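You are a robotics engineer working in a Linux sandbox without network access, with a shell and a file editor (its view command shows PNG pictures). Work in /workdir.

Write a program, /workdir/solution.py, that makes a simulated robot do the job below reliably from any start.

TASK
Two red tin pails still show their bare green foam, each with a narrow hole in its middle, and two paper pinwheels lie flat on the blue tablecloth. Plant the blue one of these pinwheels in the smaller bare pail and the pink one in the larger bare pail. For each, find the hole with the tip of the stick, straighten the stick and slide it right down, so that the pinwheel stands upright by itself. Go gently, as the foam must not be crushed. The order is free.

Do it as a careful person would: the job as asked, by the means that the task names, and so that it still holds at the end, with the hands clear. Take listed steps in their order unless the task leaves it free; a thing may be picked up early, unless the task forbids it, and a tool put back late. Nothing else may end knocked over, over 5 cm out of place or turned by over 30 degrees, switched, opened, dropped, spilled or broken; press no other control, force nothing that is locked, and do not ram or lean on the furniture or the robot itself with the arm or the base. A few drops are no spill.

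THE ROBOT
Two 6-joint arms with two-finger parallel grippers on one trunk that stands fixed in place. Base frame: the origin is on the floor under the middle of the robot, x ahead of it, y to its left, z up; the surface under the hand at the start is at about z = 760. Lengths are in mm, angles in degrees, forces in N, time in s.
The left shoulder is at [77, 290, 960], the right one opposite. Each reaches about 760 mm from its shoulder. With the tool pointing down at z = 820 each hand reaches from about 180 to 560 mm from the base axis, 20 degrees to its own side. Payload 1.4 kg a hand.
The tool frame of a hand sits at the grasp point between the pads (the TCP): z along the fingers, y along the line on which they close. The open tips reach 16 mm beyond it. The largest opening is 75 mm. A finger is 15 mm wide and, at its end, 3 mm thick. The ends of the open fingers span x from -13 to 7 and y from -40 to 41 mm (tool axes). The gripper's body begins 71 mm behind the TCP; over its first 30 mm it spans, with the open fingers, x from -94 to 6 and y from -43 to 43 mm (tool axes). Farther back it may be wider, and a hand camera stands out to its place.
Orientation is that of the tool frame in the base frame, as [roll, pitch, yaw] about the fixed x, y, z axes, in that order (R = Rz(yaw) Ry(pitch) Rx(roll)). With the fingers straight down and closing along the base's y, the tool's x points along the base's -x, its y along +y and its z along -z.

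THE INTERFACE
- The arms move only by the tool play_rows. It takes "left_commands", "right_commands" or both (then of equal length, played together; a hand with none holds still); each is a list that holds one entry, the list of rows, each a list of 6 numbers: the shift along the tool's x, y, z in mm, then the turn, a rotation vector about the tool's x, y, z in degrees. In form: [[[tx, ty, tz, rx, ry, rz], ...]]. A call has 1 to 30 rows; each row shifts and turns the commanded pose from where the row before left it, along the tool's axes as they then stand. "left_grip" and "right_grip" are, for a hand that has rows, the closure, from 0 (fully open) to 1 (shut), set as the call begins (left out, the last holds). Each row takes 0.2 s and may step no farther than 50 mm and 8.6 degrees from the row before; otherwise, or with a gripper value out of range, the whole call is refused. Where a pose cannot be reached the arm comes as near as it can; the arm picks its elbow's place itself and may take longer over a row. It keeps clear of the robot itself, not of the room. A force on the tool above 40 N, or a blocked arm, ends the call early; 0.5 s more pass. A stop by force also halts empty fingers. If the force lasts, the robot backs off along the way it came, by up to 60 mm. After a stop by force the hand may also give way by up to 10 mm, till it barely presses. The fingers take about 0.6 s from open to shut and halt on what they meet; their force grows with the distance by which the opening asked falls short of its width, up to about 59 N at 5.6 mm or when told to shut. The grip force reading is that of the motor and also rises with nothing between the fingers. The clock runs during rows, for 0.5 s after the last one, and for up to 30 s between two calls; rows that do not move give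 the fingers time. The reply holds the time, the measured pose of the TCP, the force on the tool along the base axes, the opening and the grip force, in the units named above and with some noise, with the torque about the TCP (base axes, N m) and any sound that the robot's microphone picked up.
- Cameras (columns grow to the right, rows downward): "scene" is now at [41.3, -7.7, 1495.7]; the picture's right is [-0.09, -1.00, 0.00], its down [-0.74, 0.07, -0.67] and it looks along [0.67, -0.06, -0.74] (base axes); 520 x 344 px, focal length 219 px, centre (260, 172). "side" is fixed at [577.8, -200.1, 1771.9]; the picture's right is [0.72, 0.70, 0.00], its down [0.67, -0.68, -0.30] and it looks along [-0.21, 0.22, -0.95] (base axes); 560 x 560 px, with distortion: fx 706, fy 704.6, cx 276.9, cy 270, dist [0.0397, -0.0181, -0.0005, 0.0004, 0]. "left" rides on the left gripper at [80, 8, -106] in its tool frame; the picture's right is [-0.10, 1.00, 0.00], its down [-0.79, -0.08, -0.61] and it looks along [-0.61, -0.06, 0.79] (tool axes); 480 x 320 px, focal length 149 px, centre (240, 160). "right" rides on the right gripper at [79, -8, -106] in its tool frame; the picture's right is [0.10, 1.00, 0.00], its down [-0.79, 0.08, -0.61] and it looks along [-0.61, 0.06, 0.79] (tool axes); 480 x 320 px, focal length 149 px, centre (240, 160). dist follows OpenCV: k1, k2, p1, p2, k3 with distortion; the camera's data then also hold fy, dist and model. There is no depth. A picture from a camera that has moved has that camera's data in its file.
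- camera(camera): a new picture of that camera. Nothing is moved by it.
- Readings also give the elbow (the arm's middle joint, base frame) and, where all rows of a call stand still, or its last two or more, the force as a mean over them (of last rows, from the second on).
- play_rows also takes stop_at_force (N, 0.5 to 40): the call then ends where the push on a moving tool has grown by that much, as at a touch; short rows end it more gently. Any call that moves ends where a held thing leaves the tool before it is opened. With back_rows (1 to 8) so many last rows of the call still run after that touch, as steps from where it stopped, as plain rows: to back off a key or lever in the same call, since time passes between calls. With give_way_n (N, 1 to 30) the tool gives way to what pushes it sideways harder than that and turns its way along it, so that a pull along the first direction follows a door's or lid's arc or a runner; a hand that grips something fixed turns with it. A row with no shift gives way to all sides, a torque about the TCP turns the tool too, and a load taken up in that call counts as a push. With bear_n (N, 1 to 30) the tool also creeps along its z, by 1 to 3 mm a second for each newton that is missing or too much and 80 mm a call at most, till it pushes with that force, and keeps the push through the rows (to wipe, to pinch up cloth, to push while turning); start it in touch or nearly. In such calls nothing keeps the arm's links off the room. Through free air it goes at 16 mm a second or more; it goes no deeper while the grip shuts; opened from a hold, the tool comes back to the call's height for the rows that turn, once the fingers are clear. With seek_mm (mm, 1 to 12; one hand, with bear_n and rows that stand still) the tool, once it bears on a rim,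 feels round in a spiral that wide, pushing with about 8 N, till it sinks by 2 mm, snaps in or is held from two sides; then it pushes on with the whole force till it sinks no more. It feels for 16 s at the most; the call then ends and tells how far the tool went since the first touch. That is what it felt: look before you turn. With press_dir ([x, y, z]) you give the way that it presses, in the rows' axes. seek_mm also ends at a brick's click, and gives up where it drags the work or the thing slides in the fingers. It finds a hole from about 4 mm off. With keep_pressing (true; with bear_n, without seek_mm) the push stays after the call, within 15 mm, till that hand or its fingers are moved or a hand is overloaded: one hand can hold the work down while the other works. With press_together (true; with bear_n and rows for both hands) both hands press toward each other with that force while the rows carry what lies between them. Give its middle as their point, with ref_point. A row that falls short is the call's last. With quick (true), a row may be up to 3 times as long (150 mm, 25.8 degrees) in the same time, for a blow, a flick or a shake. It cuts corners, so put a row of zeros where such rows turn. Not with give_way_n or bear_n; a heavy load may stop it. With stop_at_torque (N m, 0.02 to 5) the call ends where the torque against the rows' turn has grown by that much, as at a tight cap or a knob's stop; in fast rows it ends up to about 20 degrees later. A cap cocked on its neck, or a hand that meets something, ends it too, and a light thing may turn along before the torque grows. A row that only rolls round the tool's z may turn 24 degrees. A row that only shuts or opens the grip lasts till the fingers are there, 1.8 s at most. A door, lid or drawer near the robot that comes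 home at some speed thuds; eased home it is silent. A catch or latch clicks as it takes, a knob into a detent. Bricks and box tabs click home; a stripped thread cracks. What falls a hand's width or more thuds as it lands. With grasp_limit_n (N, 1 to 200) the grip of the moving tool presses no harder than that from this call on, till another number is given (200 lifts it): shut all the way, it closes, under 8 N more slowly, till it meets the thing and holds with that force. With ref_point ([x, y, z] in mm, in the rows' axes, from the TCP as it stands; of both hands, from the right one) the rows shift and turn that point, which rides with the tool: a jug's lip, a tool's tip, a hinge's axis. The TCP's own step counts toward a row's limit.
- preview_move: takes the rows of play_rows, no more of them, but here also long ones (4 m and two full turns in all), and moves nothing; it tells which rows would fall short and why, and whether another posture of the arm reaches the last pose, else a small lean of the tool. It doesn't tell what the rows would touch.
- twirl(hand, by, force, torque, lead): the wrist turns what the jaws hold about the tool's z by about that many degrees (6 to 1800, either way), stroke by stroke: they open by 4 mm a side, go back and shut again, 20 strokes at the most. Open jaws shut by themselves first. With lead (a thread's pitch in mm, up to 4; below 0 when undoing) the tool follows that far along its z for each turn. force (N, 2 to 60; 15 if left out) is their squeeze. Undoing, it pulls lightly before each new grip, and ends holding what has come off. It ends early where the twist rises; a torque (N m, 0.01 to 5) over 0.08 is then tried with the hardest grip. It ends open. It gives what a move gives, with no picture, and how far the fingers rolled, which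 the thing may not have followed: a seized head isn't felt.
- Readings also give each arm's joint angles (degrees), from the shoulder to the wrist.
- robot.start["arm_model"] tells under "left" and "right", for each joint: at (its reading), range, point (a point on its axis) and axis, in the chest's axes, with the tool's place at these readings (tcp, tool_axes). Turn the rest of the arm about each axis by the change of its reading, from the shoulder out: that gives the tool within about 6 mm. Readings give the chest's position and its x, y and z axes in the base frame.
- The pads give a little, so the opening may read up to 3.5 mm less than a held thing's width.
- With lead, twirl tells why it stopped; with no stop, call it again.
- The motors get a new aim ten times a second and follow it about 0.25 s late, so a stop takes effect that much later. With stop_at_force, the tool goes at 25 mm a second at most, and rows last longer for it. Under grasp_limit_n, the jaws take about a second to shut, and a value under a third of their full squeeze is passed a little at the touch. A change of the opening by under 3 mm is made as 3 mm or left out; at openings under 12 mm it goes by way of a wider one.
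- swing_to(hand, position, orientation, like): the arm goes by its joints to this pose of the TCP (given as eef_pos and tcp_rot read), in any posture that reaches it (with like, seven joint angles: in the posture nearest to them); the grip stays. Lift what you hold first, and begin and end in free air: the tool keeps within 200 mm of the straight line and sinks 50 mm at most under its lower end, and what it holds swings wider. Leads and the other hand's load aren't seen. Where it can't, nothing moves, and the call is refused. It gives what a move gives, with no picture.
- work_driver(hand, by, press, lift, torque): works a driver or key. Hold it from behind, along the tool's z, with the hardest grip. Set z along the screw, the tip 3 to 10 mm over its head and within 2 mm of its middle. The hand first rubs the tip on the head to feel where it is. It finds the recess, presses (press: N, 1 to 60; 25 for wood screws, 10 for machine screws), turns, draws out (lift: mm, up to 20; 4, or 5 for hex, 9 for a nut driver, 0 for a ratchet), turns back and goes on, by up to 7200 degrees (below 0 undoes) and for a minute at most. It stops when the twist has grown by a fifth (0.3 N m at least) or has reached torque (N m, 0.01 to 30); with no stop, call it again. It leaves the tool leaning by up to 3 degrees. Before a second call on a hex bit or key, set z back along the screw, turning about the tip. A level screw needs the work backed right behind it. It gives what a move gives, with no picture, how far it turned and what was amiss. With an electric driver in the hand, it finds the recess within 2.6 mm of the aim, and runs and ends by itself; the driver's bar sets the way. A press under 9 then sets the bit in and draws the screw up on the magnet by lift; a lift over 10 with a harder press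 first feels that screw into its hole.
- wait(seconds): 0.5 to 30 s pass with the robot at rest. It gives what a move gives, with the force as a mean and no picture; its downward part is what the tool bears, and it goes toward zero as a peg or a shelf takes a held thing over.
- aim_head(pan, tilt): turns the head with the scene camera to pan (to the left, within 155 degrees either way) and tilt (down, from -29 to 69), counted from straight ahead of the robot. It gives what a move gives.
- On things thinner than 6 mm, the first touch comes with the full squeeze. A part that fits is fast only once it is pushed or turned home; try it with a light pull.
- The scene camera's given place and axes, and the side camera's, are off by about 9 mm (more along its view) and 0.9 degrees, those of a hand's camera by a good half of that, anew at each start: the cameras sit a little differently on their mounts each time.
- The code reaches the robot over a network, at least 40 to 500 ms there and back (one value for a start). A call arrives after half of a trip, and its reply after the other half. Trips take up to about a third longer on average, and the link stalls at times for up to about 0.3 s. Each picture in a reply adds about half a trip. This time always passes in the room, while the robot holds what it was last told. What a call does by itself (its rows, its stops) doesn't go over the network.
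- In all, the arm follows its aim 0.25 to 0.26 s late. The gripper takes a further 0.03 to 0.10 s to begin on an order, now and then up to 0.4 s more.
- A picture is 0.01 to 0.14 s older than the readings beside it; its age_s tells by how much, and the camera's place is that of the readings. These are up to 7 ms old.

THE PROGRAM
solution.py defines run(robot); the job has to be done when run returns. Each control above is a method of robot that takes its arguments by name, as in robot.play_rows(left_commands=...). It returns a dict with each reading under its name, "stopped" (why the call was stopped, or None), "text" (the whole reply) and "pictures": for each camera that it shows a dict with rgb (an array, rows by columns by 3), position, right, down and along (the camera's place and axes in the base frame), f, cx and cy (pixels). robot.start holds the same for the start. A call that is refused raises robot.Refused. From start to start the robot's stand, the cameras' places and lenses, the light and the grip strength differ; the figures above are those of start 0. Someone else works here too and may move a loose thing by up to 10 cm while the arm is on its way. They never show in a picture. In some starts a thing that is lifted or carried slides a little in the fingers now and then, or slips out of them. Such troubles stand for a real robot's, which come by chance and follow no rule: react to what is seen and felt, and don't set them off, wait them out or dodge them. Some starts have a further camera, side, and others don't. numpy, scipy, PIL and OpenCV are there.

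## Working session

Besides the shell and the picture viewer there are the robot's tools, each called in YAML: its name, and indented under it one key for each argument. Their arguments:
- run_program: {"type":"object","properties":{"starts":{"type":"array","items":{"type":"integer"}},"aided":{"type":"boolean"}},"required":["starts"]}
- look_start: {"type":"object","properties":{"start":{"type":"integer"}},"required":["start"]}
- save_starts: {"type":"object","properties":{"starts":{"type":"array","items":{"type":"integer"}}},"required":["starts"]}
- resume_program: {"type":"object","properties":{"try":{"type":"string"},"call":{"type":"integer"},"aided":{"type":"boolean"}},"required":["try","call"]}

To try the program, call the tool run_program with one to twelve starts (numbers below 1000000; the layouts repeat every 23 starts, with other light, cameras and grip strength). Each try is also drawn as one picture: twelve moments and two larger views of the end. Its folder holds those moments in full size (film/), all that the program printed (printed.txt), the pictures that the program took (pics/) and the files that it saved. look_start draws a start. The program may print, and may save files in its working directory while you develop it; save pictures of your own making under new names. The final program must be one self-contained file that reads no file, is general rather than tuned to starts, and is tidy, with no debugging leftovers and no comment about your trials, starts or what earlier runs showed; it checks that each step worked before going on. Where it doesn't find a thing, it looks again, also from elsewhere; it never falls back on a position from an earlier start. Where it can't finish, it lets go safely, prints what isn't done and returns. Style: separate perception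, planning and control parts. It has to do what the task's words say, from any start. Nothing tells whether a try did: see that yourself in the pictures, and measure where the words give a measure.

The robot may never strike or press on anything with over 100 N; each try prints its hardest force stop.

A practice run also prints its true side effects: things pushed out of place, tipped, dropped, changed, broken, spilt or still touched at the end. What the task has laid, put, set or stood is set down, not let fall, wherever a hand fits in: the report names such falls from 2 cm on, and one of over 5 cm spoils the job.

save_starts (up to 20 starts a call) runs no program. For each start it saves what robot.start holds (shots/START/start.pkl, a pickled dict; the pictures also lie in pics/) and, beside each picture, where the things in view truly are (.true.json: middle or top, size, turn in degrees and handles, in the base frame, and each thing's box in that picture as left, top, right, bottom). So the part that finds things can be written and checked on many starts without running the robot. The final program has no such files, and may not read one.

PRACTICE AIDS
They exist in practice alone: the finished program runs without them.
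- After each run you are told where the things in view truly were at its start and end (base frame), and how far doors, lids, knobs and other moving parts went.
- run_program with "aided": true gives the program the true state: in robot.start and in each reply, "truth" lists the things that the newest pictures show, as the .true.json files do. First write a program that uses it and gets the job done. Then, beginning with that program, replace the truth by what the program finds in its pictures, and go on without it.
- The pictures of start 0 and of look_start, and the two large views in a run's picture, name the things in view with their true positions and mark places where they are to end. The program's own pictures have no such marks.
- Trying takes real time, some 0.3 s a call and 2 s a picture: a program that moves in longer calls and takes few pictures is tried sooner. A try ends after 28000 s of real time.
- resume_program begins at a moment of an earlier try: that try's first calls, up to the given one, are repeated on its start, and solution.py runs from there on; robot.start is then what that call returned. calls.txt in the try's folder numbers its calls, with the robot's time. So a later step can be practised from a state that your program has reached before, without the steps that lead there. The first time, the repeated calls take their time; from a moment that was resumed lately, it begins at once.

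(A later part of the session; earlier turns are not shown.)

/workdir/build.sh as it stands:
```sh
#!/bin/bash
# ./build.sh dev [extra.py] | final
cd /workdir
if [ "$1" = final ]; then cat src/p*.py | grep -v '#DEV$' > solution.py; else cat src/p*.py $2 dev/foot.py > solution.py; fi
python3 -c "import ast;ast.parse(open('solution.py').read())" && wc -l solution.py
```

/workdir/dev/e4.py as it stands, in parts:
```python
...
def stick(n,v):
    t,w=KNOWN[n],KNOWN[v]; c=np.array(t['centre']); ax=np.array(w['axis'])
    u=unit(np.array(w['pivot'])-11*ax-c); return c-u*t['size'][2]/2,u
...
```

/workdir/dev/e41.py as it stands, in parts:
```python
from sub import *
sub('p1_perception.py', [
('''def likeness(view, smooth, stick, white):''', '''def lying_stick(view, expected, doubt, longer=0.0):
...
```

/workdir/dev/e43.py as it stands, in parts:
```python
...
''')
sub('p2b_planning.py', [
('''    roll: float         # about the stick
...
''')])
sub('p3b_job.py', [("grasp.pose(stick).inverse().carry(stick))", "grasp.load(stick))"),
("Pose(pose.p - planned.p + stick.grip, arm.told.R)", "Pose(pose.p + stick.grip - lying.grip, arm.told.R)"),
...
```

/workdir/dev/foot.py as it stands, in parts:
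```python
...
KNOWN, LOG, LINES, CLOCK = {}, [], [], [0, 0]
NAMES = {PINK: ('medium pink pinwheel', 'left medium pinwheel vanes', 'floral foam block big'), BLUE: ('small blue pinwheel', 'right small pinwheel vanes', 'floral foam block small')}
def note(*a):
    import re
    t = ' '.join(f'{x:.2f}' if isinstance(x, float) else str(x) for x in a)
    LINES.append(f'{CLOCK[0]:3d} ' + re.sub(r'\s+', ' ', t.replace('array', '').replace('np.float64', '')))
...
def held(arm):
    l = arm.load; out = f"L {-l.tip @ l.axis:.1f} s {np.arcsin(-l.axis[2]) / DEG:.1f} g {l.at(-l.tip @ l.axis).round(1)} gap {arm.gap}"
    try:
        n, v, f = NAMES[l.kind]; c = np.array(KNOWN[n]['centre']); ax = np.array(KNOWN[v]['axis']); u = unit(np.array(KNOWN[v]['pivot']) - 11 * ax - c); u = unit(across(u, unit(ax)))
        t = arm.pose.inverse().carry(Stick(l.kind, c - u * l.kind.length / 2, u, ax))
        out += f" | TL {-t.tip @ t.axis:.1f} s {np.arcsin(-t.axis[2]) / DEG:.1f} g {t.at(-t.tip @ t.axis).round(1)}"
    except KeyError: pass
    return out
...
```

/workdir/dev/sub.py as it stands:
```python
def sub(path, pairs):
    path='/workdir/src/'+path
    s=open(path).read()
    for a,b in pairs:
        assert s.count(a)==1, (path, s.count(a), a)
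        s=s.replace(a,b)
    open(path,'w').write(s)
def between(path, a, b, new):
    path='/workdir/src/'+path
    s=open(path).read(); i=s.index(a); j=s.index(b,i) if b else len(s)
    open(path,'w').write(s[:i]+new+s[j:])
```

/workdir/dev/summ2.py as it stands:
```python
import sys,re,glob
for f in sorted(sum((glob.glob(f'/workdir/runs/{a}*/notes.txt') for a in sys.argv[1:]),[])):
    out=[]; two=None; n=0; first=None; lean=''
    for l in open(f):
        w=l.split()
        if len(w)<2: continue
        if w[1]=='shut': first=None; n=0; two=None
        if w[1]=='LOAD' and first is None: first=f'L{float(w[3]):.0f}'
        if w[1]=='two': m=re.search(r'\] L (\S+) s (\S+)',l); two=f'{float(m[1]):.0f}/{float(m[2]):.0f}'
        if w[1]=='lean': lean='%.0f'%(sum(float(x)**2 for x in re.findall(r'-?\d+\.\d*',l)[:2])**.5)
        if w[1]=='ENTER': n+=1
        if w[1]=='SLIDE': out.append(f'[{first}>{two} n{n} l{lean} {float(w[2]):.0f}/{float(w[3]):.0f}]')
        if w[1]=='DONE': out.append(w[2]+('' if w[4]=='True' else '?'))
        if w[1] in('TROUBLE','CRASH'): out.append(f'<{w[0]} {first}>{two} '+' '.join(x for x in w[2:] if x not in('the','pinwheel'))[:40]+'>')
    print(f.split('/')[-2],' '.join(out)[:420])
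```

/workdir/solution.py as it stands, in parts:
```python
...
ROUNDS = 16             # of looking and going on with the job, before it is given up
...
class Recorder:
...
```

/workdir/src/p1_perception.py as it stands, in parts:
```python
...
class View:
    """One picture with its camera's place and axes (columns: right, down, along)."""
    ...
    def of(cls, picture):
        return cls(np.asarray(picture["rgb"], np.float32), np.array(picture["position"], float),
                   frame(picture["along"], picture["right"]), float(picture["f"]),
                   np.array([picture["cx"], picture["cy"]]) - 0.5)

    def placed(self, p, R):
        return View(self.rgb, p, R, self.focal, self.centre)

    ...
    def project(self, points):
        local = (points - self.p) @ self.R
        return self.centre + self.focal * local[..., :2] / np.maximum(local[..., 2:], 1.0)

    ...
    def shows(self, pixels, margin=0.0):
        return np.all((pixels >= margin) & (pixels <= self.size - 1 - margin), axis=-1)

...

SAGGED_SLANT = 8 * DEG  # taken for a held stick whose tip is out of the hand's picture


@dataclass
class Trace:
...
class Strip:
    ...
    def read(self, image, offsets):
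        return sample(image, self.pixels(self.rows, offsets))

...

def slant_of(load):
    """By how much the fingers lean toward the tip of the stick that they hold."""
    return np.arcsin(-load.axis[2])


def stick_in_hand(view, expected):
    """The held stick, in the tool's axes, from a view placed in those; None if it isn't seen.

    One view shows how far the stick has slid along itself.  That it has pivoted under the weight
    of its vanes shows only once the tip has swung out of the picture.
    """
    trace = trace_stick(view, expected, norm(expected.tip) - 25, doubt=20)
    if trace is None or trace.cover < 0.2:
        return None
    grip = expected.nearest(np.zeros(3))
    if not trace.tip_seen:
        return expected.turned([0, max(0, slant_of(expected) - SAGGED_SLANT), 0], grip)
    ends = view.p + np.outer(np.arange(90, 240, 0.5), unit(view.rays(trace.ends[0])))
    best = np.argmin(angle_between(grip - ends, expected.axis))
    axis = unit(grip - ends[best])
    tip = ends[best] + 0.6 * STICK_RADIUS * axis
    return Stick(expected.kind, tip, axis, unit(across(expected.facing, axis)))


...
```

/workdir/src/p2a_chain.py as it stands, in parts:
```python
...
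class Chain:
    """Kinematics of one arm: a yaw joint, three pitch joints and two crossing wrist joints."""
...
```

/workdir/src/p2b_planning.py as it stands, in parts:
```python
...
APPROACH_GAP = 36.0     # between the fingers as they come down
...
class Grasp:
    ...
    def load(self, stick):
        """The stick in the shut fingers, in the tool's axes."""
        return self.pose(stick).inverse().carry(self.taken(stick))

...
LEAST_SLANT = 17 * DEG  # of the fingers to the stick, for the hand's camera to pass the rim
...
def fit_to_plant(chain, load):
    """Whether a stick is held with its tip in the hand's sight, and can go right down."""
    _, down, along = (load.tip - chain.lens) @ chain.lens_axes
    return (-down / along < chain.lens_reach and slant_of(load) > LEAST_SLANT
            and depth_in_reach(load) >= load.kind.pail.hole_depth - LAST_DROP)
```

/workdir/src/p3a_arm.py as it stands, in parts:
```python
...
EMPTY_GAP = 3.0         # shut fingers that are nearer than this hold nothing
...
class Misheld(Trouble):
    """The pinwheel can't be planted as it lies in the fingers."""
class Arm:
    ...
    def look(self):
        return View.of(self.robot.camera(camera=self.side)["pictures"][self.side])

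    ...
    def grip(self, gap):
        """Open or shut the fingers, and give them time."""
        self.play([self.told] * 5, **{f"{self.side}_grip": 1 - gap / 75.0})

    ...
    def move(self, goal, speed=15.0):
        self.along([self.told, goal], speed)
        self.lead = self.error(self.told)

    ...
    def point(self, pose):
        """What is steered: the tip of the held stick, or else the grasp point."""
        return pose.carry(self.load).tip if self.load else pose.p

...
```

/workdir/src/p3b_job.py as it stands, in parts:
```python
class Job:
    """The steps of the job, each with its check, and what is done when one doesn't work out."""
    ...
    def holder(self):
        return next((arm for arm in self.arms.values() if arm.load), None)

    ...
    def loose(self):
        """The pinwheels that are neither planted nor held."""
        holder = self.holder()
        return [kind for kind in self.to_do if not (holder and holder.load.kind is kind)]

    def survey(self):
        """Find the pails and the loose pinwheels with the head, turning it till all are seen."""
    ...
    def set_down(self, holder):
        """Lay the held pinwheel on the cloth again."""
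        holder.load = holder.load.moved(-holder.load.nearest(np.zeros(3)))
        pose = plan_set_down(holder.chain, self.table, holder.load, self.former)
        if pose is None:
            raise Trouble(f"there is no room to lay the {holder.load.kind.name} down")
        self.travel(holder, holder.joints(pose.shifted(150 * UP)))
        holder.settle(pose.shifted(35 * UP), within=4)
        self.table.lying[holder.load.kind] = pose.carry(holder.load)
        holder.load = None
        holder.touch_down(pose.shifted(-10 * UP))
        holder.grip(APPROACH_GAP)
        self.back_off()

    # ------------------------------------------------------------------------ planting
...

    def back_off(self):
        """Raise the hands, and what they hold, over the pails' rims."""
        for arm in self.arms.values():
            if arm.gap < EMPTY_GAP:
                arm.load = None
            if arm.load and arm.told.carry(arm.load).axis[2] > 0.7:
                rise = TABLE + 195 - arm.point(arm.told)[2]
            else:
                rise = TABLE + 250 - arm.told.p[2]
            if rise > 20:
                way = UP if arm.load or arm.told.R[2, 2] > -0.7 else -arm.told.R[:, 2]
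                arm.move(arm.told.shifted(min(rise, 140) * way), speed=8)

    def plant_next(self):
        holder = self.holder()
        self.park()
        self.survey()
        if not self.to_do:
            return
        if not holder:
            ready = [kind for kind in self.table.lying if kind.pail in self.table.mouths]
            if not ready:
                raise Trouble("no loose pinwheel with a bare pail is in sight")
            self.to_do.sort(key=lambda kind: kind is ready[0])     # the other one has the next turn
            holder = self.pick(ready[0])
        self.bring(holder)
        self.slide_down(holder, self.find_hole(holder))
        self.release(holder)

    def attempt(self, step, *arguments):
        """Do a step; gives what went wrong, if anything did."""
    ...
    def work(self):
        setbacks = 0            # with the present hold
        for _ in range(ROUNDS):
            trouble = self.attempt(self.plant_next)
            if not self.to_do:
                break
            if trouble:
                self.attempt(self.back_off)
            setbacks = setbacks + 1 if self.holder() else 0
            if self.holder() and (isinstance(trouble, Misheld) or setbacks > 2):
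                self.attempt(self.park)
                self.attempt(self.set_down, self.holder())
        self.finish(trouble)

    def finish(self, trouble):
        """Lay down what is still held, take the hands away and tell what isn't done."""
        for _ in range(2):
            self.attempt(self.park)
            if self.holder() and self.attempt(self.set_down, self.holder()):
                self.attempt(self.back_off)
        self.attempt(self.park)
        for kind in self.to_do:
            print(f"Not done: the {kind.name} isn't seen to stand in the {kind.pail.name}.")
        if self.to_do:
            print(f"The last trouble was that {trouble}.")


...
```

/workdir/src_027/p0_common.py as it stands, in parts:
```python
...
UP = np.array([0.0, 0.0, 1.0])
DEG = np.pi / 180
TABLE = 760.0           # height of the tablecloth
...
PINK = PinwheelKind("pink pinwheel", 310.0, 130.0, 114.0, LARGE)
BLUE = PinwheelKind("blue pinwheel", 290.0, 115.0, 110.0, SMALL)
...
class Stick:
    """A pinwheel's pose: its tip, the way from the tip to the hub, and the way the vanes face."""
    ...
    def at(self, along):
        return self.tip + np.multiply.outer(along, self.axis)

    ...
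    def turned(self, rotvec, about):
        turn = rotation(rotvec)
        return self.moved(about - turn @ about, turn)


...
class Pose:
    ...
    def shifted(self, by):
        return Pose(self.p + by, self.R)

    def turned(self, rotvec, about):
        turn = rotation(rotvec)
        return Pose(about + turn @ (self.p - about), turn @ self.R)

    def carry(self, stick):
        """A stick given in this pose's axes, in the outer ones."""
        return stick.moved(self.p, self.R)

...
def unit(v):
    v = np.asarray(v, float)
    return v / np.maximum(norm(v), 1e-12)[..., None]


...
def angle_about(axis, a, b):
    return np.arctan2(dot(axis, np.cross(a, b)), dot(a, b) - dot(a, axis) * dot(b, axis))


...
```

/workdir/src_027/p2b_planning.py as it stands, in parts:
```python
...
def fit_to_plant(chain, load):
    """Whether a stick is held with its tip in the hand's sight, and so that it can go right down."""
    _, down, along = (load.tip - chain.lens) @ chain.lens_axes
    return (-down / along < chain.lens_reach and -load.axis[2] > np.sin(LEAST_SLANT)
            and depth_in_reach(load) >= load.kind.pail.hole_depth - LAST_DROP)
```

resume_program:
  try: "032_start2008"
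  call: 216
  aided: true

```text
start 2008: the program ran to its end; ended at 484 s after 104 calls; force stops 0; side effects: none; picture: runs/033_start2008/film.png
truly, at the start (base frame, mm): small blue pinwheel middle [482.0, -240.0, 793.0], turned 5.0 degrees; medium pink pinwheel middle [535.0, 251.0, 797.0], turned -172.0 degrees; right small pinwheel vanes middle [493.0, -372.0, 790.0], turned to 7.3 degrees (shut 0.0, open 360.0); floral foam block middle [630.0, 90.0, 818.0], turned -88.0 degrees; medium tin pail middle [630.0, 90.0, 831.0], turned -90.0 degrees
truly, at the end (base frame, mm): small blue pinwheel middle [655.0, -173.0, 930.0], turned 99.0 degrees; medium pink pinwheel middle [631.0, 89.0, 940.0], turned 47.0 degrees
truly, parts that move: right small pinwheel vanes turns from 0 (shut) to 360 (open) degrees: 7.3 at the start, 6.1 to 11.5 on the way, 11.4 at the end; left medium pinwheel vanes turns from 0 (shut) to 360 (open) degrees: 9.2 at the start, -8.4 to 27.5 on the way, 27.1 at the end; left medium pail handle turns from 0 (shut) to 276 (open) degrees: -0 at the start, -0 to -0 on the way, -0 at the end; right small pail handle turns from 0 (shut) to 266 (open) degrees: -0 at the start, -0 to -0 on the way, -0 at the end
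```

```bash
cd /workdir && cat > dev/x35.py <<'E'

FORCED = set()
_b = Job.bring
def _bring(self, holder):
    if holder.load.kind not in FORCED:
        raise Misheld('forced')
    _b(self, holder)
Job.bring = _bring
_sd = Job.set_down
def _set(self, holder):
    kind = holder.load.kind; FORCED.add(kind); holder.look(); note('SET', held(holder))
    _sd(self, holder); want = self.table.lying[kind]; holder.look()
    n, v, f = NAMES[kind]; c = np.array(KNOWN[n]['centre']); ax = np.array(KNOWN[v]['axis']); u = unit(np.array(KNOWN[v]['pivot']) - 11 * ax - c)
    note('SET off', (c - want.at(kind.length / 2)).round(), 'turn', float(angle_about(UP, want.axis, u) / DEG))
Job.set_down = _set
E
./build.sh dev dev/x35.py
```

```text
1673 solution.py
```

run_program:
  starts: [1012,1019,5011,2002,2008,9]
  aided: true

```text
start 1012: the program ran to its end; ended at 538 s after 349 calls; force stops 0; side effects: none; picture: runs/034_start1012/film.png
truly, at the start (base frame, mm): small blue pinwheel middle [382.0, -240.0, 793.0], turned 5.0 degrees; medium pink pinwheel middle [435.0, 251.0, 797.0], turned -172.0 degrees; medium left foam hole top [530.0, 90.0, 785.0], turned -88.0 degrees; right small pinwheel vanes middle [393.0, -372.0, 790.0], turned to 7.3 degrees (shut 0.0, open 360.0); floral foam block middle [530.0, 90.0, 818.0], turned -88.0 degrees; floral foam block middle [550.0, -175.0, 810.0], turned -90.0 degrees; medium tin pail middle [530.0, 90.0, 831.0], turned -90.0 degrees; small tin pail middle [550.0, -175.0, 823.0], turned -90.0 degrees; right small pail handle middle [591.0, -175.0, 827.0], turned to -0.0 degrees (shut 0.0, open 266.0); left medium pail handle middle [578.0, 90.0, 828.0], turned to -0.0 degrees (shut 0.0, open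 276.0); left medium pinwheel vanes middle [415.0, 392.0, 793.0], turned to 9.2 degrees (shut 0.0, open 360.0)
truly, at the end (base frame, mm): small blue pinwheel middle [549.0, -174.0, 930.0], turned 125.0 degrees; medium pink pinwheel middle [533.0, 90.0, 940.0], turned 47.0 degrees; medium left foam hole top [531.0, 91.0, 785.0], turned -89.0 degrees; right small pinwheel vanes middle [571.0, -157.0, 1059.0], turned to 20.6 degrees (shut 0.0, open 360.0); side plate middle [430.0, 740.0, 770.0], turned -90.0 degrees; side plate middle [430.0, -740.0, 770.0], turned -90.0 degrees; floral foam block middle [548.0, -175.0, 810.0], turned -91.0 degrees; small tin pail middle [550.0, -175.0, 823.0], turned -90.0 degrees
truly, parts that move: right small pinwheel vanes turns from 0 (shut) to 360 (open) degrees: 7.3 at the start, 7.2 to 22.3 on the way, 20.6 at the end; right small pail handle turns from 0 (shut) to 266 (open) degrees: -0 at the start, -0 to -0 on the way, -0 at the end; left medium pail handle turns from 0 (shut) to 276 (open) degrees: -0 at the start, -0 to -0 on the way, -0 at the end; left medium pinwheel vanes turns from 0 (shut) to 360 (open) degrees: 9.2 at the start, 6.1 to 19.6 on the way, 16 at the end

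start 1019: the program ran to its end; ended at 538 s after 444 calls; force stops 0; side effects: none; picture: runs/034_start1019/film.png
truly, at the start (base frame, mm): small blue pinwheel middle [482.0, -240.0, 793.0], turned 5.0 degrees; medium pink pinwheel middle [535.0, 251.0, 797.0], turned -172.0 degrees; right small pinwheel vanes middle [493.0, -372.0, 790.0], turned to 7.3 degrees (shut 0.0, open 360.0); floral foam block middle [630.0, 90.0, 818.0], turned -88.0 degrees; medium tin pail middle [630.0, 90.0, 831.0], turned -90.0 degrees
truly, at the end (base frame, mm): small blue pinwheel middle [655.0, -176.0, 930.0], turned 100.0 degrees; medium pink pinwheel middle [632.0, 88.0, 940.0], turned 72.0 degrees
truly, parts that move: right small pinwheel vanes turns from 0 (shut) to 360 (open) degrees: 7.3 at the start, 7.3 to 25.1 on the way, 25 at the end; left medium pinwheel vanes turns from 0 (shut) to 360 (open) degrees: 9.2 at the start, 5.1 to 17.8 on the way, 15.6 at the end; left medium pail handle turns from 0 (shut) to 276 (open) degrees: -0 at the start, -0 to -0 on the way, -0 at the end; right small pail handle turns from 0 (shut) to 266 (open) degrees: -0 at the start, -0 to -0 on the way, -0 at the end

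start 5011: the program ran to its end; ended at 743 s after 411 calls; force stops 0; side effects: none; picture: runs/034_start5011/film.png
truly, at the start (base frame, mm): small blue pinwheel middle [432.0, -240.0, 793.0], turned 5.0 degrees; medium pink pinwheel middle [485.0, 251.0, 797.0], turned -172.0 degrees; right small pinwheel vanes middle [443.0, -372.0, 790.0], turned to 7.3 degrees (shut 0.0, open 360.0); floral foam block middle [580.0, 90.0, 818.0], turned -88.0 degrees; medium tin pail middle [580.0, 90.0, 831.0], turned -90.0 degrees; left medium pinwheel vanes middle [465.0, 392.0, 793.0], turned to 9.2 degrees (shut 0.0, open 360.0); left medium pail handle middle [628.0, 90.0, 828.0], turned to -0.0 degrees (shut 0.0, open 276.0); side plate middle [480.0, -740.0, 770.0], turned -90.0 degrees
truly, at the end (base frame, mm): small blue pinwheel middle [599.0, -175.0, 930.0], turned 129.0 degrees; medium pink pinwheel middle [585.0, 89.0, 940.0], turned 46.0 degrees
truly, parts that move: right small pinwheel vanes turns from 0 (shut) to 360 (open) degrees: 7.3 at the start, 4.4 to 19.4 on the way, 18.8 at the end; left medium pinwheel vanes turns from 0 (shut) to 360 (open) degrees: 9.2 at the start, 6.4 to 19.2 on the way, 16.5 at the end; left medium pail handle turns from 0 (shut) to 276 (open) degrees: -0 at the start, -0 to -0 on the way, -0 at the end; right small pail handle turns from 0 (shut) to 266 (open) degrees: -0 at the start, -0 to -0 on the way, -0 at the end

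start 2002: the program ran to its end; ended at 562 s after 338 calls; force stops 0; side effects: none; picture: runs/034_start2002/film.png
truly, at the start (base frame, mm): small blue pinwheel middle [482.0, -240.0, 793.0], turned 5.0 degrees; medium pink pinwheel middle [535.0, 251.0, 797.0], turned -172.0 degrees; right small pinwheel vanes middle [493.0, -372.0, 790.0], turned to 7.3 degrees (shut 0.0, open 360.0); floral foam block middle [630.0, 90.0, 818.0], turned -88.0 degrees; medium tin pail middle [630.0, 90.0, 831.0], turned -90.0 degrees
truly, at the end (base frame, mm): small blue pinwheel middle [656.0, -173.0, 930.0], turned 96.0 degrees; medium pink pinwheel middle [630.0, 89.0, 940.0], turned 76.0 degrees
truly, parts that move: right small pinwheel vanes turns from 0 (shut) to 360 (open) degrees: 7.3 at the start, 6.2 to 19.6 on the way, 19.6 at the end; left medium pinwheel vanes turns from 0 (shut) to 360 (open) degrees: 9.2 at the start, -3.1 to 12.3 on the way, 0.5 at the end; left medium pail handle turns from 0 (shut) to 276 (open) degrees: -0 at the start, -0 to -0 on the way, -0 at the end; right small pail handle turns from 0 (shut) to 266 (open) degrees: -0 at the start, -0 to -0 on the way, -0 at the end

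start 2008: the program ran to its end; ended at 591 s after 361 calls; force stops 0; side effects: none; picture: runs/034_start2008/film.png
truly, at the start (base frame, mm): small blue pinwheel middle [482.0, -240.0, 793.0], turned 5.0 degrees; medium pink pinwheel middle [535.0, 251.0, 797.0], turned -172.0 degrees; right small pinwheel vanes middle [493.0, -372.0, 790.0], turned to 7.3 degrees (shut 0.0, open 360.0); floral foam block middle [630.0, 90.0, 818.0], turned -88.0 degrees; medium tin pail middle [630.0, 90.0, 831.0], turned -90.0 degrees
truly, at the end (base frame, mm): small blue pinwheel middle [648.0, -176.0, 930.0], turned 99.0 degrees; medium pink pinwheel middle [631.0, 89.0, 940.0], turned 54.0 degrees
truly, parts that move: right small pinwheel vanes turns from 0 (shut) to 360 (open) degrees: 7.3 at the start, 5.9 to 13.9 on the way, 13.9 at the end; left medium pinwheel vanes turns from 0 (shut) to 360 (open) degrees: 9.2 at the start, 2.8 to 26 on the way, 14.4 at the end; left medium pail handle turns from 0 (shut) to 276 (open) degrees: -0 at the start, -0 to -0 on the way, -0 at the end; right small pail handle turns from 0 (shut) to 266 (open) degrees: -0 at the start, -0 to -0 on the way, -0 at the end

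start 9: the program ran to its end; ended at 463 s after 332 calls; force stops 0; side effects: none; picture: runs/034_start9/film.png
truly, at the start (base frame, mm): small blue pinwheel middle [382.0, -240.0, 793.0], turned 5.0 degrees; medium pink pinwheel middle [435.0, 251.0, 797.0], turned -172.0 degrees; medium left foam hole top [530.0, 90.0, 785.0], turned -88.0 degrees; floral foam block middle [530.0, 90.0, 818.0], turned -88.0 degrees; right small pinwheel vanes middle [393.0, -372.0, 790.0], turned to 7.3 degrees (shut 0.0, open 360.0); medium tin pail middle [530.0, 90.0, 831.0], turned -90.0 degrees; floral foam block middle [550.0, -175.0, 810.0], turned -90.0 degrees; small tin pail middle [550.0, -175.0, 823.0], turned -90.0 degrees; right small pail handle middle [591.0, -175.0, 827.0], turned to -0.0 degrees (shut 0.0, open 266.0); left medium pail handle middle [578.0, 90.0, 828.0], turned to -0.0 degrees (shut 0.0, open 276.0); left medium pinwheel vanes middle [415.0, 392.0, 793.0], turned to 9.2 degrees (shut 0.0, open 360.0)
truly, at the end (base frame, mm): small blue pinwheel middle [550.0, -177.0, 930.0], turned 123.0 degrees; medium pink pinwheel middle [535.0, 91.0, 940.0], turned 45.0 degrees; medium left foam hole top [534.0, 92.0, 785.0], turned -90.0 degrees; right small pinwheel vanes middle [574.0, -161.0, 1059.0], turned to 20.1 degrees (shut 0.0, open 360.0); side plate middle [430.0, -740.0, 770.0], turned -90.0 degrees; side plate middle [430.0, 740.0, 770.0], turned -90.0 degrees; floral foam block middle [549.0, -179.0, 810.0], turned -90.0 degrees; small tin pail middle [550.0, -175.0, 823.0], turned -90.0 degrees
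truly, parts that move: right small pinwheel vanes turns from 0 (shut) to 360 (open) degrees: 7.3 at the start, 7.3 to 20.2 on the way, 20.1 at the end; right small pail handle turns from 0 (shut) to 266 (open) degrees: -0 at the start, -0 to -0 on the way, -0 at the end; left medium pail handle turns from 0 (shut) to 276 (open) degrees: -0 at the start, -0 to -0 on the way, -0 at the end; left medium pinwheel vanes turns from 0 (shut) to 360 (open) degrees: 9.2 at the start, 4.6 to 18.1 on the way, 15.1 at the end
```

```bash
cd /workdir && python3 dev/summ2.py 034 | sed 's/<[0-9]* [^ ]* forced>/F/g' | cut -c1-230; for d in runs/034_*; do grep " SET " $d/notes.txt | sed -E 's/^ *[0-9]+ SET //; s/ g \[[^]]*\]//g; s/ gap [0-9.]+//' | paste -sd' ' | cut -c1-250; done
```

```text
034_start1012 F F [L108>102/28 n1 l6 86/85] pink <232 L108>None blue has slid in fingers> [L108>103/28 n1 l6 70/70] blue
034_start1019 F F [L109>116/32 n3 l3 87/86] pink [L108>101/23 n3 l6 70/69] blue
034_start2002 F F [L116>112/28 n1 l4 87/86] pink [L108>101/27 n2 l6 70/69] blue
034_start2008 <36 L112>None pink has slid in fingers> F <82 L106>None right arm was stopped: out of reach> <142 L111>None pink has slid in fingers> [L108>110/28 n1 l5 70/70] blue [L110>112/31 n1 l2 87/88] pink
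034_start5011 F <87 L109>None blue has slid in fingers> [L110>103/26 n2 l6 87/87] pink <278 L110>None blue has slid in fingers> [L110>116/30 n1 l6 70/70] blue
034_start9 F F [L112>106/28 n2 l6 87/87] pink [L109>107/28 n1 l6 70/70] blue
L 111.3 s 29.0 | TL 104.0 s 28.5 off [30. 10. 6.] turn 15.40 L 109.3 s 29.2 | TL 98.6 s 28.9 off [ -0. -10. 3.] turn -3.92 L 108.5 s 8.0 | TL 100.7 s 14.4 off [ 8. -14. 3.] turn -5.26
L 109.9 s 29.0 | TL 112.2 s 28.7 off [32. 0. 6.] turn 11.26 L 109.2 s 29.1 | TL 104.3 s 28.9 off [ 1. -4. 3.] turn -2.93
L 114.7 s 29.2 | TL 107.2 s 28.5 off [35. 9. 6.] turn 16.28 L 106.4 s 29.1 | TL 100.0 s 29.0 off [ 3. -5. 3.] turn 2.27
L 112.0 s 8.0 | TL 109.3 s 23.2 off [32. 17. 6.] turn 18.32 L 106.4 s 28.9 | TL 108.8 s 28.8 off [-1. 1. 3.] turn -0.85 L 110.8 s 8.0 | TL 110.4 s 23.3 off [-10. 5. 6.] turn -0.05
L 107.7 s 28.8 | TL 105.6 s 29.1 off [32. 3. 6.] turn 11.48 L 108.9 s 8.0 | TL 113.3 s 6.1 off [3. 2. 3.] turn -3.66 L 109.6 s 8.0 | TL 113.5 s 21.1 off [14. -4. 3.] turn -10.41
L 111.6 s 29.0 | TL 107.2 s 28.3 off [31. 7. 6.] turn 13.03 L 107.5 s 29.2 | TL 114.2 s 29.5 off [-3. 6. 3.] turn -0.77
```

```bash
cd /workdir && awk '$1>=79 && $1<=84' runs/034_start2008/notes.txt | cut -c1-200; awk '$1>=28 && $1<=60' runs/034_start9/notes.txt | grep -A22 -m1 " SET " | cut -c1-150; grep -n "" runs/034_start9/calls.txt | sed -n 50,60p | paste -sd' '
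```

```text
 81 LOAD L 106.4 s 28.9 g [ 0. -0. -0.] gap 5.9 | TL 108.4 s 29.2 g [ 3.7 -0.7 -6.6]
 81 TROUBLE forced
 82 TEXT ['clock: 145.8', 'right hand out of reach, approached as far as the arm can: row 8 (row 8: joint 4 at its end (1 is at the shoulder); short by 10.0 mm and 0.0 degrees)', "right joints allow a
 82 TROUBLE the right arm was stopped: out of reach
 83 SET L 106.4 s 28.9 g [ 0. -0. -0.] gap 5.8 | TL 108.8 s 28.8 g [ 3.7 -1.8 -6.8]
 33 SET L 111.6 s 29.0 g [-0. 0. 0.] gap 6.5 | TL 107.2 s 28.3 g [-1.5 1.4 2.8]
 35 steer left [399.57 116.67 798.88] [-1.57 -0.83 0.12] [-0.33 0.09 -0.09] [-0.89 -0.69 -0.82] [ 0.5 -1. 0.9]
 36 steer left [405.9 226.6 816.6] [ 0.3 -0.45 -0.55] [ 0.02 0.19 -0.06] [-0.77 -0.87 -0.82] [ 0.2 -0.2 1.8]
 37 steer left [405.7 226.7 814. ] [ 0.41 -0.6 -1.2 ] [0.02 0.29 0. ] [-0.6 -1.11 -0.96] [0.3 0.2 2.2]
 38 steer left [405.4 226.2 810.1] [ 0.61 -0.15 -0.56] [-0.02 0.2 0.02] [-0.36 -1.17 -1.26] [0.2 0.1 1.8]
 39 steer left [406.1 226.5 807. ] [-0.19 -0.51 -0.71] [-0.02 0.3 -0.01] [-0.44 -1.37 -1.4 ] [1.3 0.3 0.9]
 40 steer left [405.7 226.4 803.7] [ 0.11 -0.46 -0.66] [-0.07 0.22 0.01] [-0.39 -1.56 -1.58] [-0.6 -0.4 1.5]
 41 steer left [406.4 226.2 800.6] [-0.68 -0.31 -0.81] [ 0.02 0.29 -0.03] [-0.66 -1.68 -1.74] [-1.1 -0.3 1.1]
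 42 steer left [405.3 225.7 797.2] [ 0.32 0.14 -0.67] [-0.05 0.11 0.02] [-0.54 -1.62 -1.95] [0.5 0.1 1.7]
 43 steer left [405.7 226.2 793.4] [-0.18 -0.41 -0.12] [-0.07 0.12 0.02] [-0.61 -1.79 -2.11] [ 0. -0.5 2.2]
 44 steer left [406.2 226.4 791.3] [-0.78 -0.66 -1.27] [-0.07 0.22 -0.02] [-0.92 -2.05 -2.14] [-0.4 -0.1 3.1]
 45 steer left [407.1 225.6 788.6] [-1.77 0.08 -1.82] [-0.12 0.53 -0.01] [-1.63 -2.02 -2.46] [0.3 0.2 2.9]
 46 steer left [407.5 225.7 786.5] [-2.27 -0.07 -2.98] [-0.07 0.81 -0. ] [-2.54 -2.05 -2.92] [-0.4 0.2 5.2]
 47 steer left [410. 225.9 785.7] [-4.87 -0.32 -5.43] [-0.12 1.52 -0.11] [-4.49 -2.18 -3.66] [-1.5 0.2 6.9]
 48 steer left [408.8 225.9 786.7] [-3.4 -0.18 2.5 ] [-0.01 1.29 -0.03] [-6.87 -2.3 -1.91] [ 3.1 1.2 -1. ]
 49 steer left [403.1 225.2 786.9] [2.3 0.52 2.3 ] [ 0.12 -0.23 0.3 ] [-5.26 -1.93 -0.3 ] [ 1.1 -0.2 -0.7]
 50 steer left [402.9 225.4 787.3] [2.5 0.32 1.9 ] [ 0.17 -0.44 0.15] [-3.51 -1.71 1.03] [-0.5 -1.2 -2. ]
 51 steer left [402.6 224.2 787.9] [2.8 1.52 1.3 ] [ 0.27 -0.86 0.07] [-1.55 -0.64 1.94] [ 1.3 1. -0.8]
 52 steer left [402.8 225.4 787.8] [2.6 0.32 1.4 ] [ 0.3 -0.76 -0.06] [ 0.26 -0.42 2.92] [ 2.2 1.1 -0.9]
 53 steer left [403.4 225. 788.7] [2. 0.72 0.5 ] [ 0.07 -0.41 -0.05] [1.66 0.09 3.27] [ 1.9 0.8 -1.9]
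 54 steer left [403.5 225.5 788.7] [1.9 0.22 0.5 ] [ 0.07 -0.41 -0.15] [2.99 0.24 3.62] [ 0.3 0.1 -2.5]
 55 steer left [404.7 225.9 789. ] [ 0.7 -0.18 0.2 ] [ 0.02 -0.2 -0.1 ] [3.48 0.12 3.76] [ 0.9 -0.3 -1.3]
 58 SET off [31. 7. 6.] turn 13.03
50:50 76.9 s play_rows 51:51 77.6 s play_rows 52:52 78.6 s play_rows 53:53 79.6 s play_rows 54:54 80.4 s play_rows 55:55 81.2 s play_rows 56:56 83.0 s play_rows 57:57 88.1 s play_rows 58:58 88.3 s camera 59:59 93.9 s play_rows 60:60 95.0 s aim_head
```

```bash
cd /workdir && cat > dev/x36.py <<'E'

def run(robot):
    robot = Recorder(robot); robot.armed = False
    def see(tag):
        robot.camera(camera='left')
        print(tag, KNOWN['medium pink pinwheel']['centre'], KNOWN['left medium pinwheel vanes']['axis'])
    see('held')
    for gap in (12, 20, 36):
        robot.play_rows(left_commands=[[[0] * 6] * 5], left_grip=1 - gap / 75); see(gap)
    for k in range(4):
        robot.play_rows(left_commands=[[[0, 0, -5, 0, 0, 0]] * (1 + k)]); see('back')
    robot.wait(seconds=2); see('wait')
E
./build.sh dev && cat dev/x36.py >> solution.py
```

```text
1658 solution.py
```

resume_program:
  try: "034_start9"
  call: 55
  aided: true

```text
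start 9: the program ran to its end; ended at 94 s after 17 calls; force stops 0; side effects: none; picture: runs/035_start9/film.png
truly, at the start (base frame, mm): small blue pinwheel middle [382.0, -240.0, 793.0], turned 5.0 degrees; medium pink pinwheel middle [435.0, 251.0, 797.0], turned -172.0 degrees; medium left foam hole top [530.0, 90.0, 785.0], turned -88.0 degrees; floral foam block middle [530.0, 90.0, 818.0], turned -88.0 degrees; right small pinwheel vanes middle [393.0, -372.0, 790.0], turned to 7.3 degrees (shut 0.0, open 360.0); medium tin pail middle [530.0, 90.0, 831.0], turned -90.0 degrees; floral foam block middle [550.0, -175.0, 810.0], turned -90.0 degrees; small tin pail middle [550.0, -175.0, 823.0], turned -90.0 degrees; right small pail handle middle [591.0, -175.0, 827.0], turned to -0.0 degrees (shut 0.0, open 266.0); left medium pail handle middle [578.0, 90.0, 828.0], turned to -0.0 degrees (shut 0.0, open 276.0); left medium pinwheel vanes middle [415.0, 392.0, 793.0], turned to 9.2 degrees (shut 0.0, open 360.0)
truly, at the end (base frame, mm): small blue pinwheel middle [382.0, -240.0, 793.0], turned 5.0 degrees; medium pink pinwheel middle [439.0, 275.0, 797.0], turned -170.0 degrees; medium left foam hole top [530.0, 90.0, 785.0], turned -88.0 degrees; left medium pinwheel vanes middle [415.0, 416.0, 793.0], turned to 18.1 degrees (shut 0.0, open 360.0); floral foam block middle [530.0, 90.0, 818.0], turned -88.0 degrees; medium tin pail middle [530.0, 90.0, 831.0], turned -90.0 degrees; left medium pail handle middle [578.0, 90.0, 828.0], turned to -0.0 degrees (shut 0.0, open 276.0); right small pinwheel vanes middle [393.0, -372.0, 790.0], turned to 7.3 degrees (shut 0.0, open 360.0); striped menu card middle [694.0, 356.0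, 802.0], turned -55.0 degrees; wrapped whale biscuit middle [719.0, 451.0, 831.0], turned -53.0 degrees; long woven basket middle [752.0, 402.0, 797.0], turned -55.0 degrees; wrapped whale biscuit middle [647.0, 547.0, 813.0], turned -54.0 degrees; wrapped sailboat biscuit middle [786.0, 353.0, 831.0], turned -54.0 degrees; side plate middle [430.0, -740.0, 770.0], turned -90.0 degrees; floral foam block middle [550.0, -175.0, 810.0], turned -90.0 degrees; small tin pail middle [550.0, -175.0, 823.0], turned -90.0 degrees
truly, parts that move: right small pinwheel vanes turns from 0 (shut) to 360 (open) degrees: 7.3 at the start, 7.3 to 7.3 on the way, 7.3 at the end; right small pail handle turns from 0 (shut) to 266 (open) degrees: -0 at the start, -0 to -0 on the way, -0 at the end; left medium pail handle turns from 0 (shut) to 276 (open) degrees: -0 at the start, -0 to -0 on the way, -0 at the end; left medium pinwheel vanes turns from 0 (shut) to 360 (open) degrees: 9.2 at the start, 4.6 to 18.1 on the way, 18.1 at the end
held [406.0, 273.0, 798.0] [-0.02, 0.2, -0.98]
12 [409.0, 274.0, 797.0] [-0.04, 0.17, -0.98]
20 [412.0, 273.0, 797.0] [-0.04, 0.17, -0.98]
36 [419.0, 273.0, 797.0] [-0.04, 0.17, -0.98]
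back [420.0, 274.0, 797.0] [-0.04, 0.17, -0.98]
back [421.0, 274.0, 797.0] [-0.04, 0.17, -0.98]
back [439.0, 275.0, 797.0] [-0.04, 0.17, -0.98]
back [439.0, 275.0, 797.0] [-0.04, 0.17, -0.98]
wait [439.0, 275.0, 797.0] [-0.04, 0.17, -0.98]
```

```bash
cd /workdir/dev && python3 - <<'E'
from sub import *
sub('p1_perception.py',[('''SAGGED_SLANT = 8 * DEG  # taken for a held stick whose tip is out of the hand's picture


''',''),
('''        return expected.turned([0, max(0, slant_of(expected) - SAGGED_SLANT), 0], grip)
''','''        sagged = [expected.turned([0, pivot, 0], grip) for pivot in np.r_[0:45] * DEG]
        first = np.argmin([view.shows(view.project(stick.tip)) for stick in sagged[:-6]])
        return sagged[first + 6] if first else expected
'''),
('''def slant_of(load):
    """By how much the fingers lean toward the tip of the stick that they hold."""
    return np.arcsin(-load.axis[2])


''','')])
sub('p2b_planning.py',[('''slant_of(load) > LEAST_SLANT''','''-load.axis[2] > np.sin(LEAST_SLANT)''')])
between('p3b_job.py','    def back_off','    def plant_next','''    def back_off(self, arm):
        """Raise a hand, and what it holds, over the pails' rims."""
        if arm.gap < EMPTY_GAP:
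            arm.load = None
        if arm.load and arm.told.carry(arm.load).axis[2] > 0.7:
            rise = TABLE + 195 - arm.point(arm.told)[2]
        else:
            rise = TABLE + 250 - arm.told.p[2]
        if rise > 20:
            way = UP if arm.load or arm.told.R[2, 2] > -0.7 else -arm.told.R[:, 2]
            arm.move(arm.told.shifted(min(rise, 140) * way), speed=8)

''')
sub('p3b_job.py',[('''        holder.grip(APPROACH_GAP)
        self.back_off()
''','''        holder.grip(APPROACH_GAP)
        self.back_off(holder)
'''),
('''            if trouble:
                self.attempt(self.back_off)
''','''            for arm in self.arms.values() if trouble else ():
                self.attempt(self.back_off, arm)
'''),
('''            if self.holder() and self.attempt(self.set_down, self.holder()):
                self.attempt(self.back_off)
''','''            holder = self.holder()
            if holder and self.attempt(self.set_down, holder):
                self.attempt(self.back_off, holder)
''')])
E
cat > t31.py <<'E'
from logs import *
import re
for d in sorted(sum((glob.glob('../runs/'+r) for r in sys.argv[1:]),[])):
    lines=open(d+'/notes.txt').read().split('\n'); L=None; last=None
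    for i,l in enumerate(lines):
        if ' LOAD ' in l and 'TL' in l:
            n=int(l.split()[0]); num=[float(x) for x in re.findall(r'-?\d+\.\d*',l)]
            if num[1]==8.0:
                L=L or pickle.load(open(d+'/log.pkl','rb'))
                side=L[n][1]['camera']; ch=Chain(L[0][2],side); v=View.of(L[n][2]['pictures'][side]).placed(ch.lens,ch.lens_axes)
                kind=PINK if side=='left' else BLUE; s=last[1]*DEG
                ax=np.array([-np.cos(s),0,-np.sin(s)]); e=Stick(kind,-last[0]*ax,ax,np.array([0,0,1.]))
                g=stick_in_hand(v,e); g2=stick_in_hand(v,g)
                print(d[8:],n,'true',num[7],'guess %.0f %.0f'%(np.arcsin(-g.axis[2])/DEG,np.arcsin(-g2.axis[2])/DEG),fit_to_plant(ch,g),'nominal tip row %.1f'%v.project(e.tip)[1])
            last=num
E
python3 t31.py '034_*'
```

```text
034_start1012 232 true 14.4 guess 11 11 False nominal tip row 21.4
034_start2008 36 true 23.2 guess 15 15 False nominal tip row 15.1
034_start2008 142 true 23.1 guess 14 14 False nominal tip row 17.1
034_start5011 87 true 6.1 guess 11 11 False nominal tip row 22.1
034_start5011 278 true 21.1 guess 12 12 False nominal tip row 21.1
```

```bash
cd /workdir/dev && python3 - <<'E'
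from sub import *
between('p3b_job.py','    def work(self):','    def finish','''    def work(self):
        setbacks = 0            # with the present hold
        for _ in range(ROUNDS):
            trouble = self.attempt(self.plant_next)
            if not self.to_do:
                break
            if trouble:
                for arm in self.arms.values():
                    self.attempt(self.back_off, arm)
            setbacks = setbacks + 1 if self.holder() else 0
            if self.holder() and (isinstance(trouble, Misheld) or setbacks > 2):
                self.attempt(self.park)
                self.attempt(self.set_down, self.holder())
        self.finish(trouble)

''')
E
cd .. && ./build.sh final && awk 'length>100 {print FNR": "$0}' solution.py; grep -nE "note\(|held\(|truth|traceback|open\(|DEV|start [0-9]|trial" solution.py; python3 - <<'E'
import symtable,builtins,importlib.util
s=open('/workdir/solution.py').read()
spec=importlib.util.spec_from_file_location('solution','/workdir/solution.py'); m=importlib.util.module_from_spec(spec)
import sys; sys.modules['solution']=m; spec.loader.exec_module(m)
def walk(t):
    for x in t.get_symbols():
        if x.is_global() and x.is_referenced() and not hasattr(m,x.get_name()) and not hasattr(builtins,x.get_name()): print('undefined',x.get_name(),t.get_name())
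        if t.get_type()=='function' and x.is_local() and not x.is_referenced() and not x.is_parameter() and x.get_name()!='_' and not any(x.get_name() in [y.get_name() for y in c.get_symbols()] for c in t.get_children()): print('unused',x.get_name(),t.get_name())
    for c in t.get_children(): walk(c)
walk(symtable.symtable(s,'s','exec'))
E
rm -rf __pycache__; cp solution.py final_a.py; python3 -c "print([(n,n%23) for n in (3105,3106,3107,3108,3109,3110,3111,3112,3113,3114,3115,3116)])"
```

```text
1569 solution.py
1124:class Misheld(Trouble):
1379:            raise Misheld(f"the {arm.load.kind.name} has slid in the fingers")
1429:                raise Misheld(f"there is no room at the {pail.name}")
1487:            raise Misheld(f"the {kind.name} doesn't go right down")
unused misfit fit_foam
unused toward fit_foam
unused length fit
unused holder loose
[(3105, 0), (3106, 1), (3107, 2), (3108, 3), (3109, 4), (3110, 5), (3111, 6), (3112, 7), (3113, 8), (3114, 9), (3115, 10), (3116, 11)]
```

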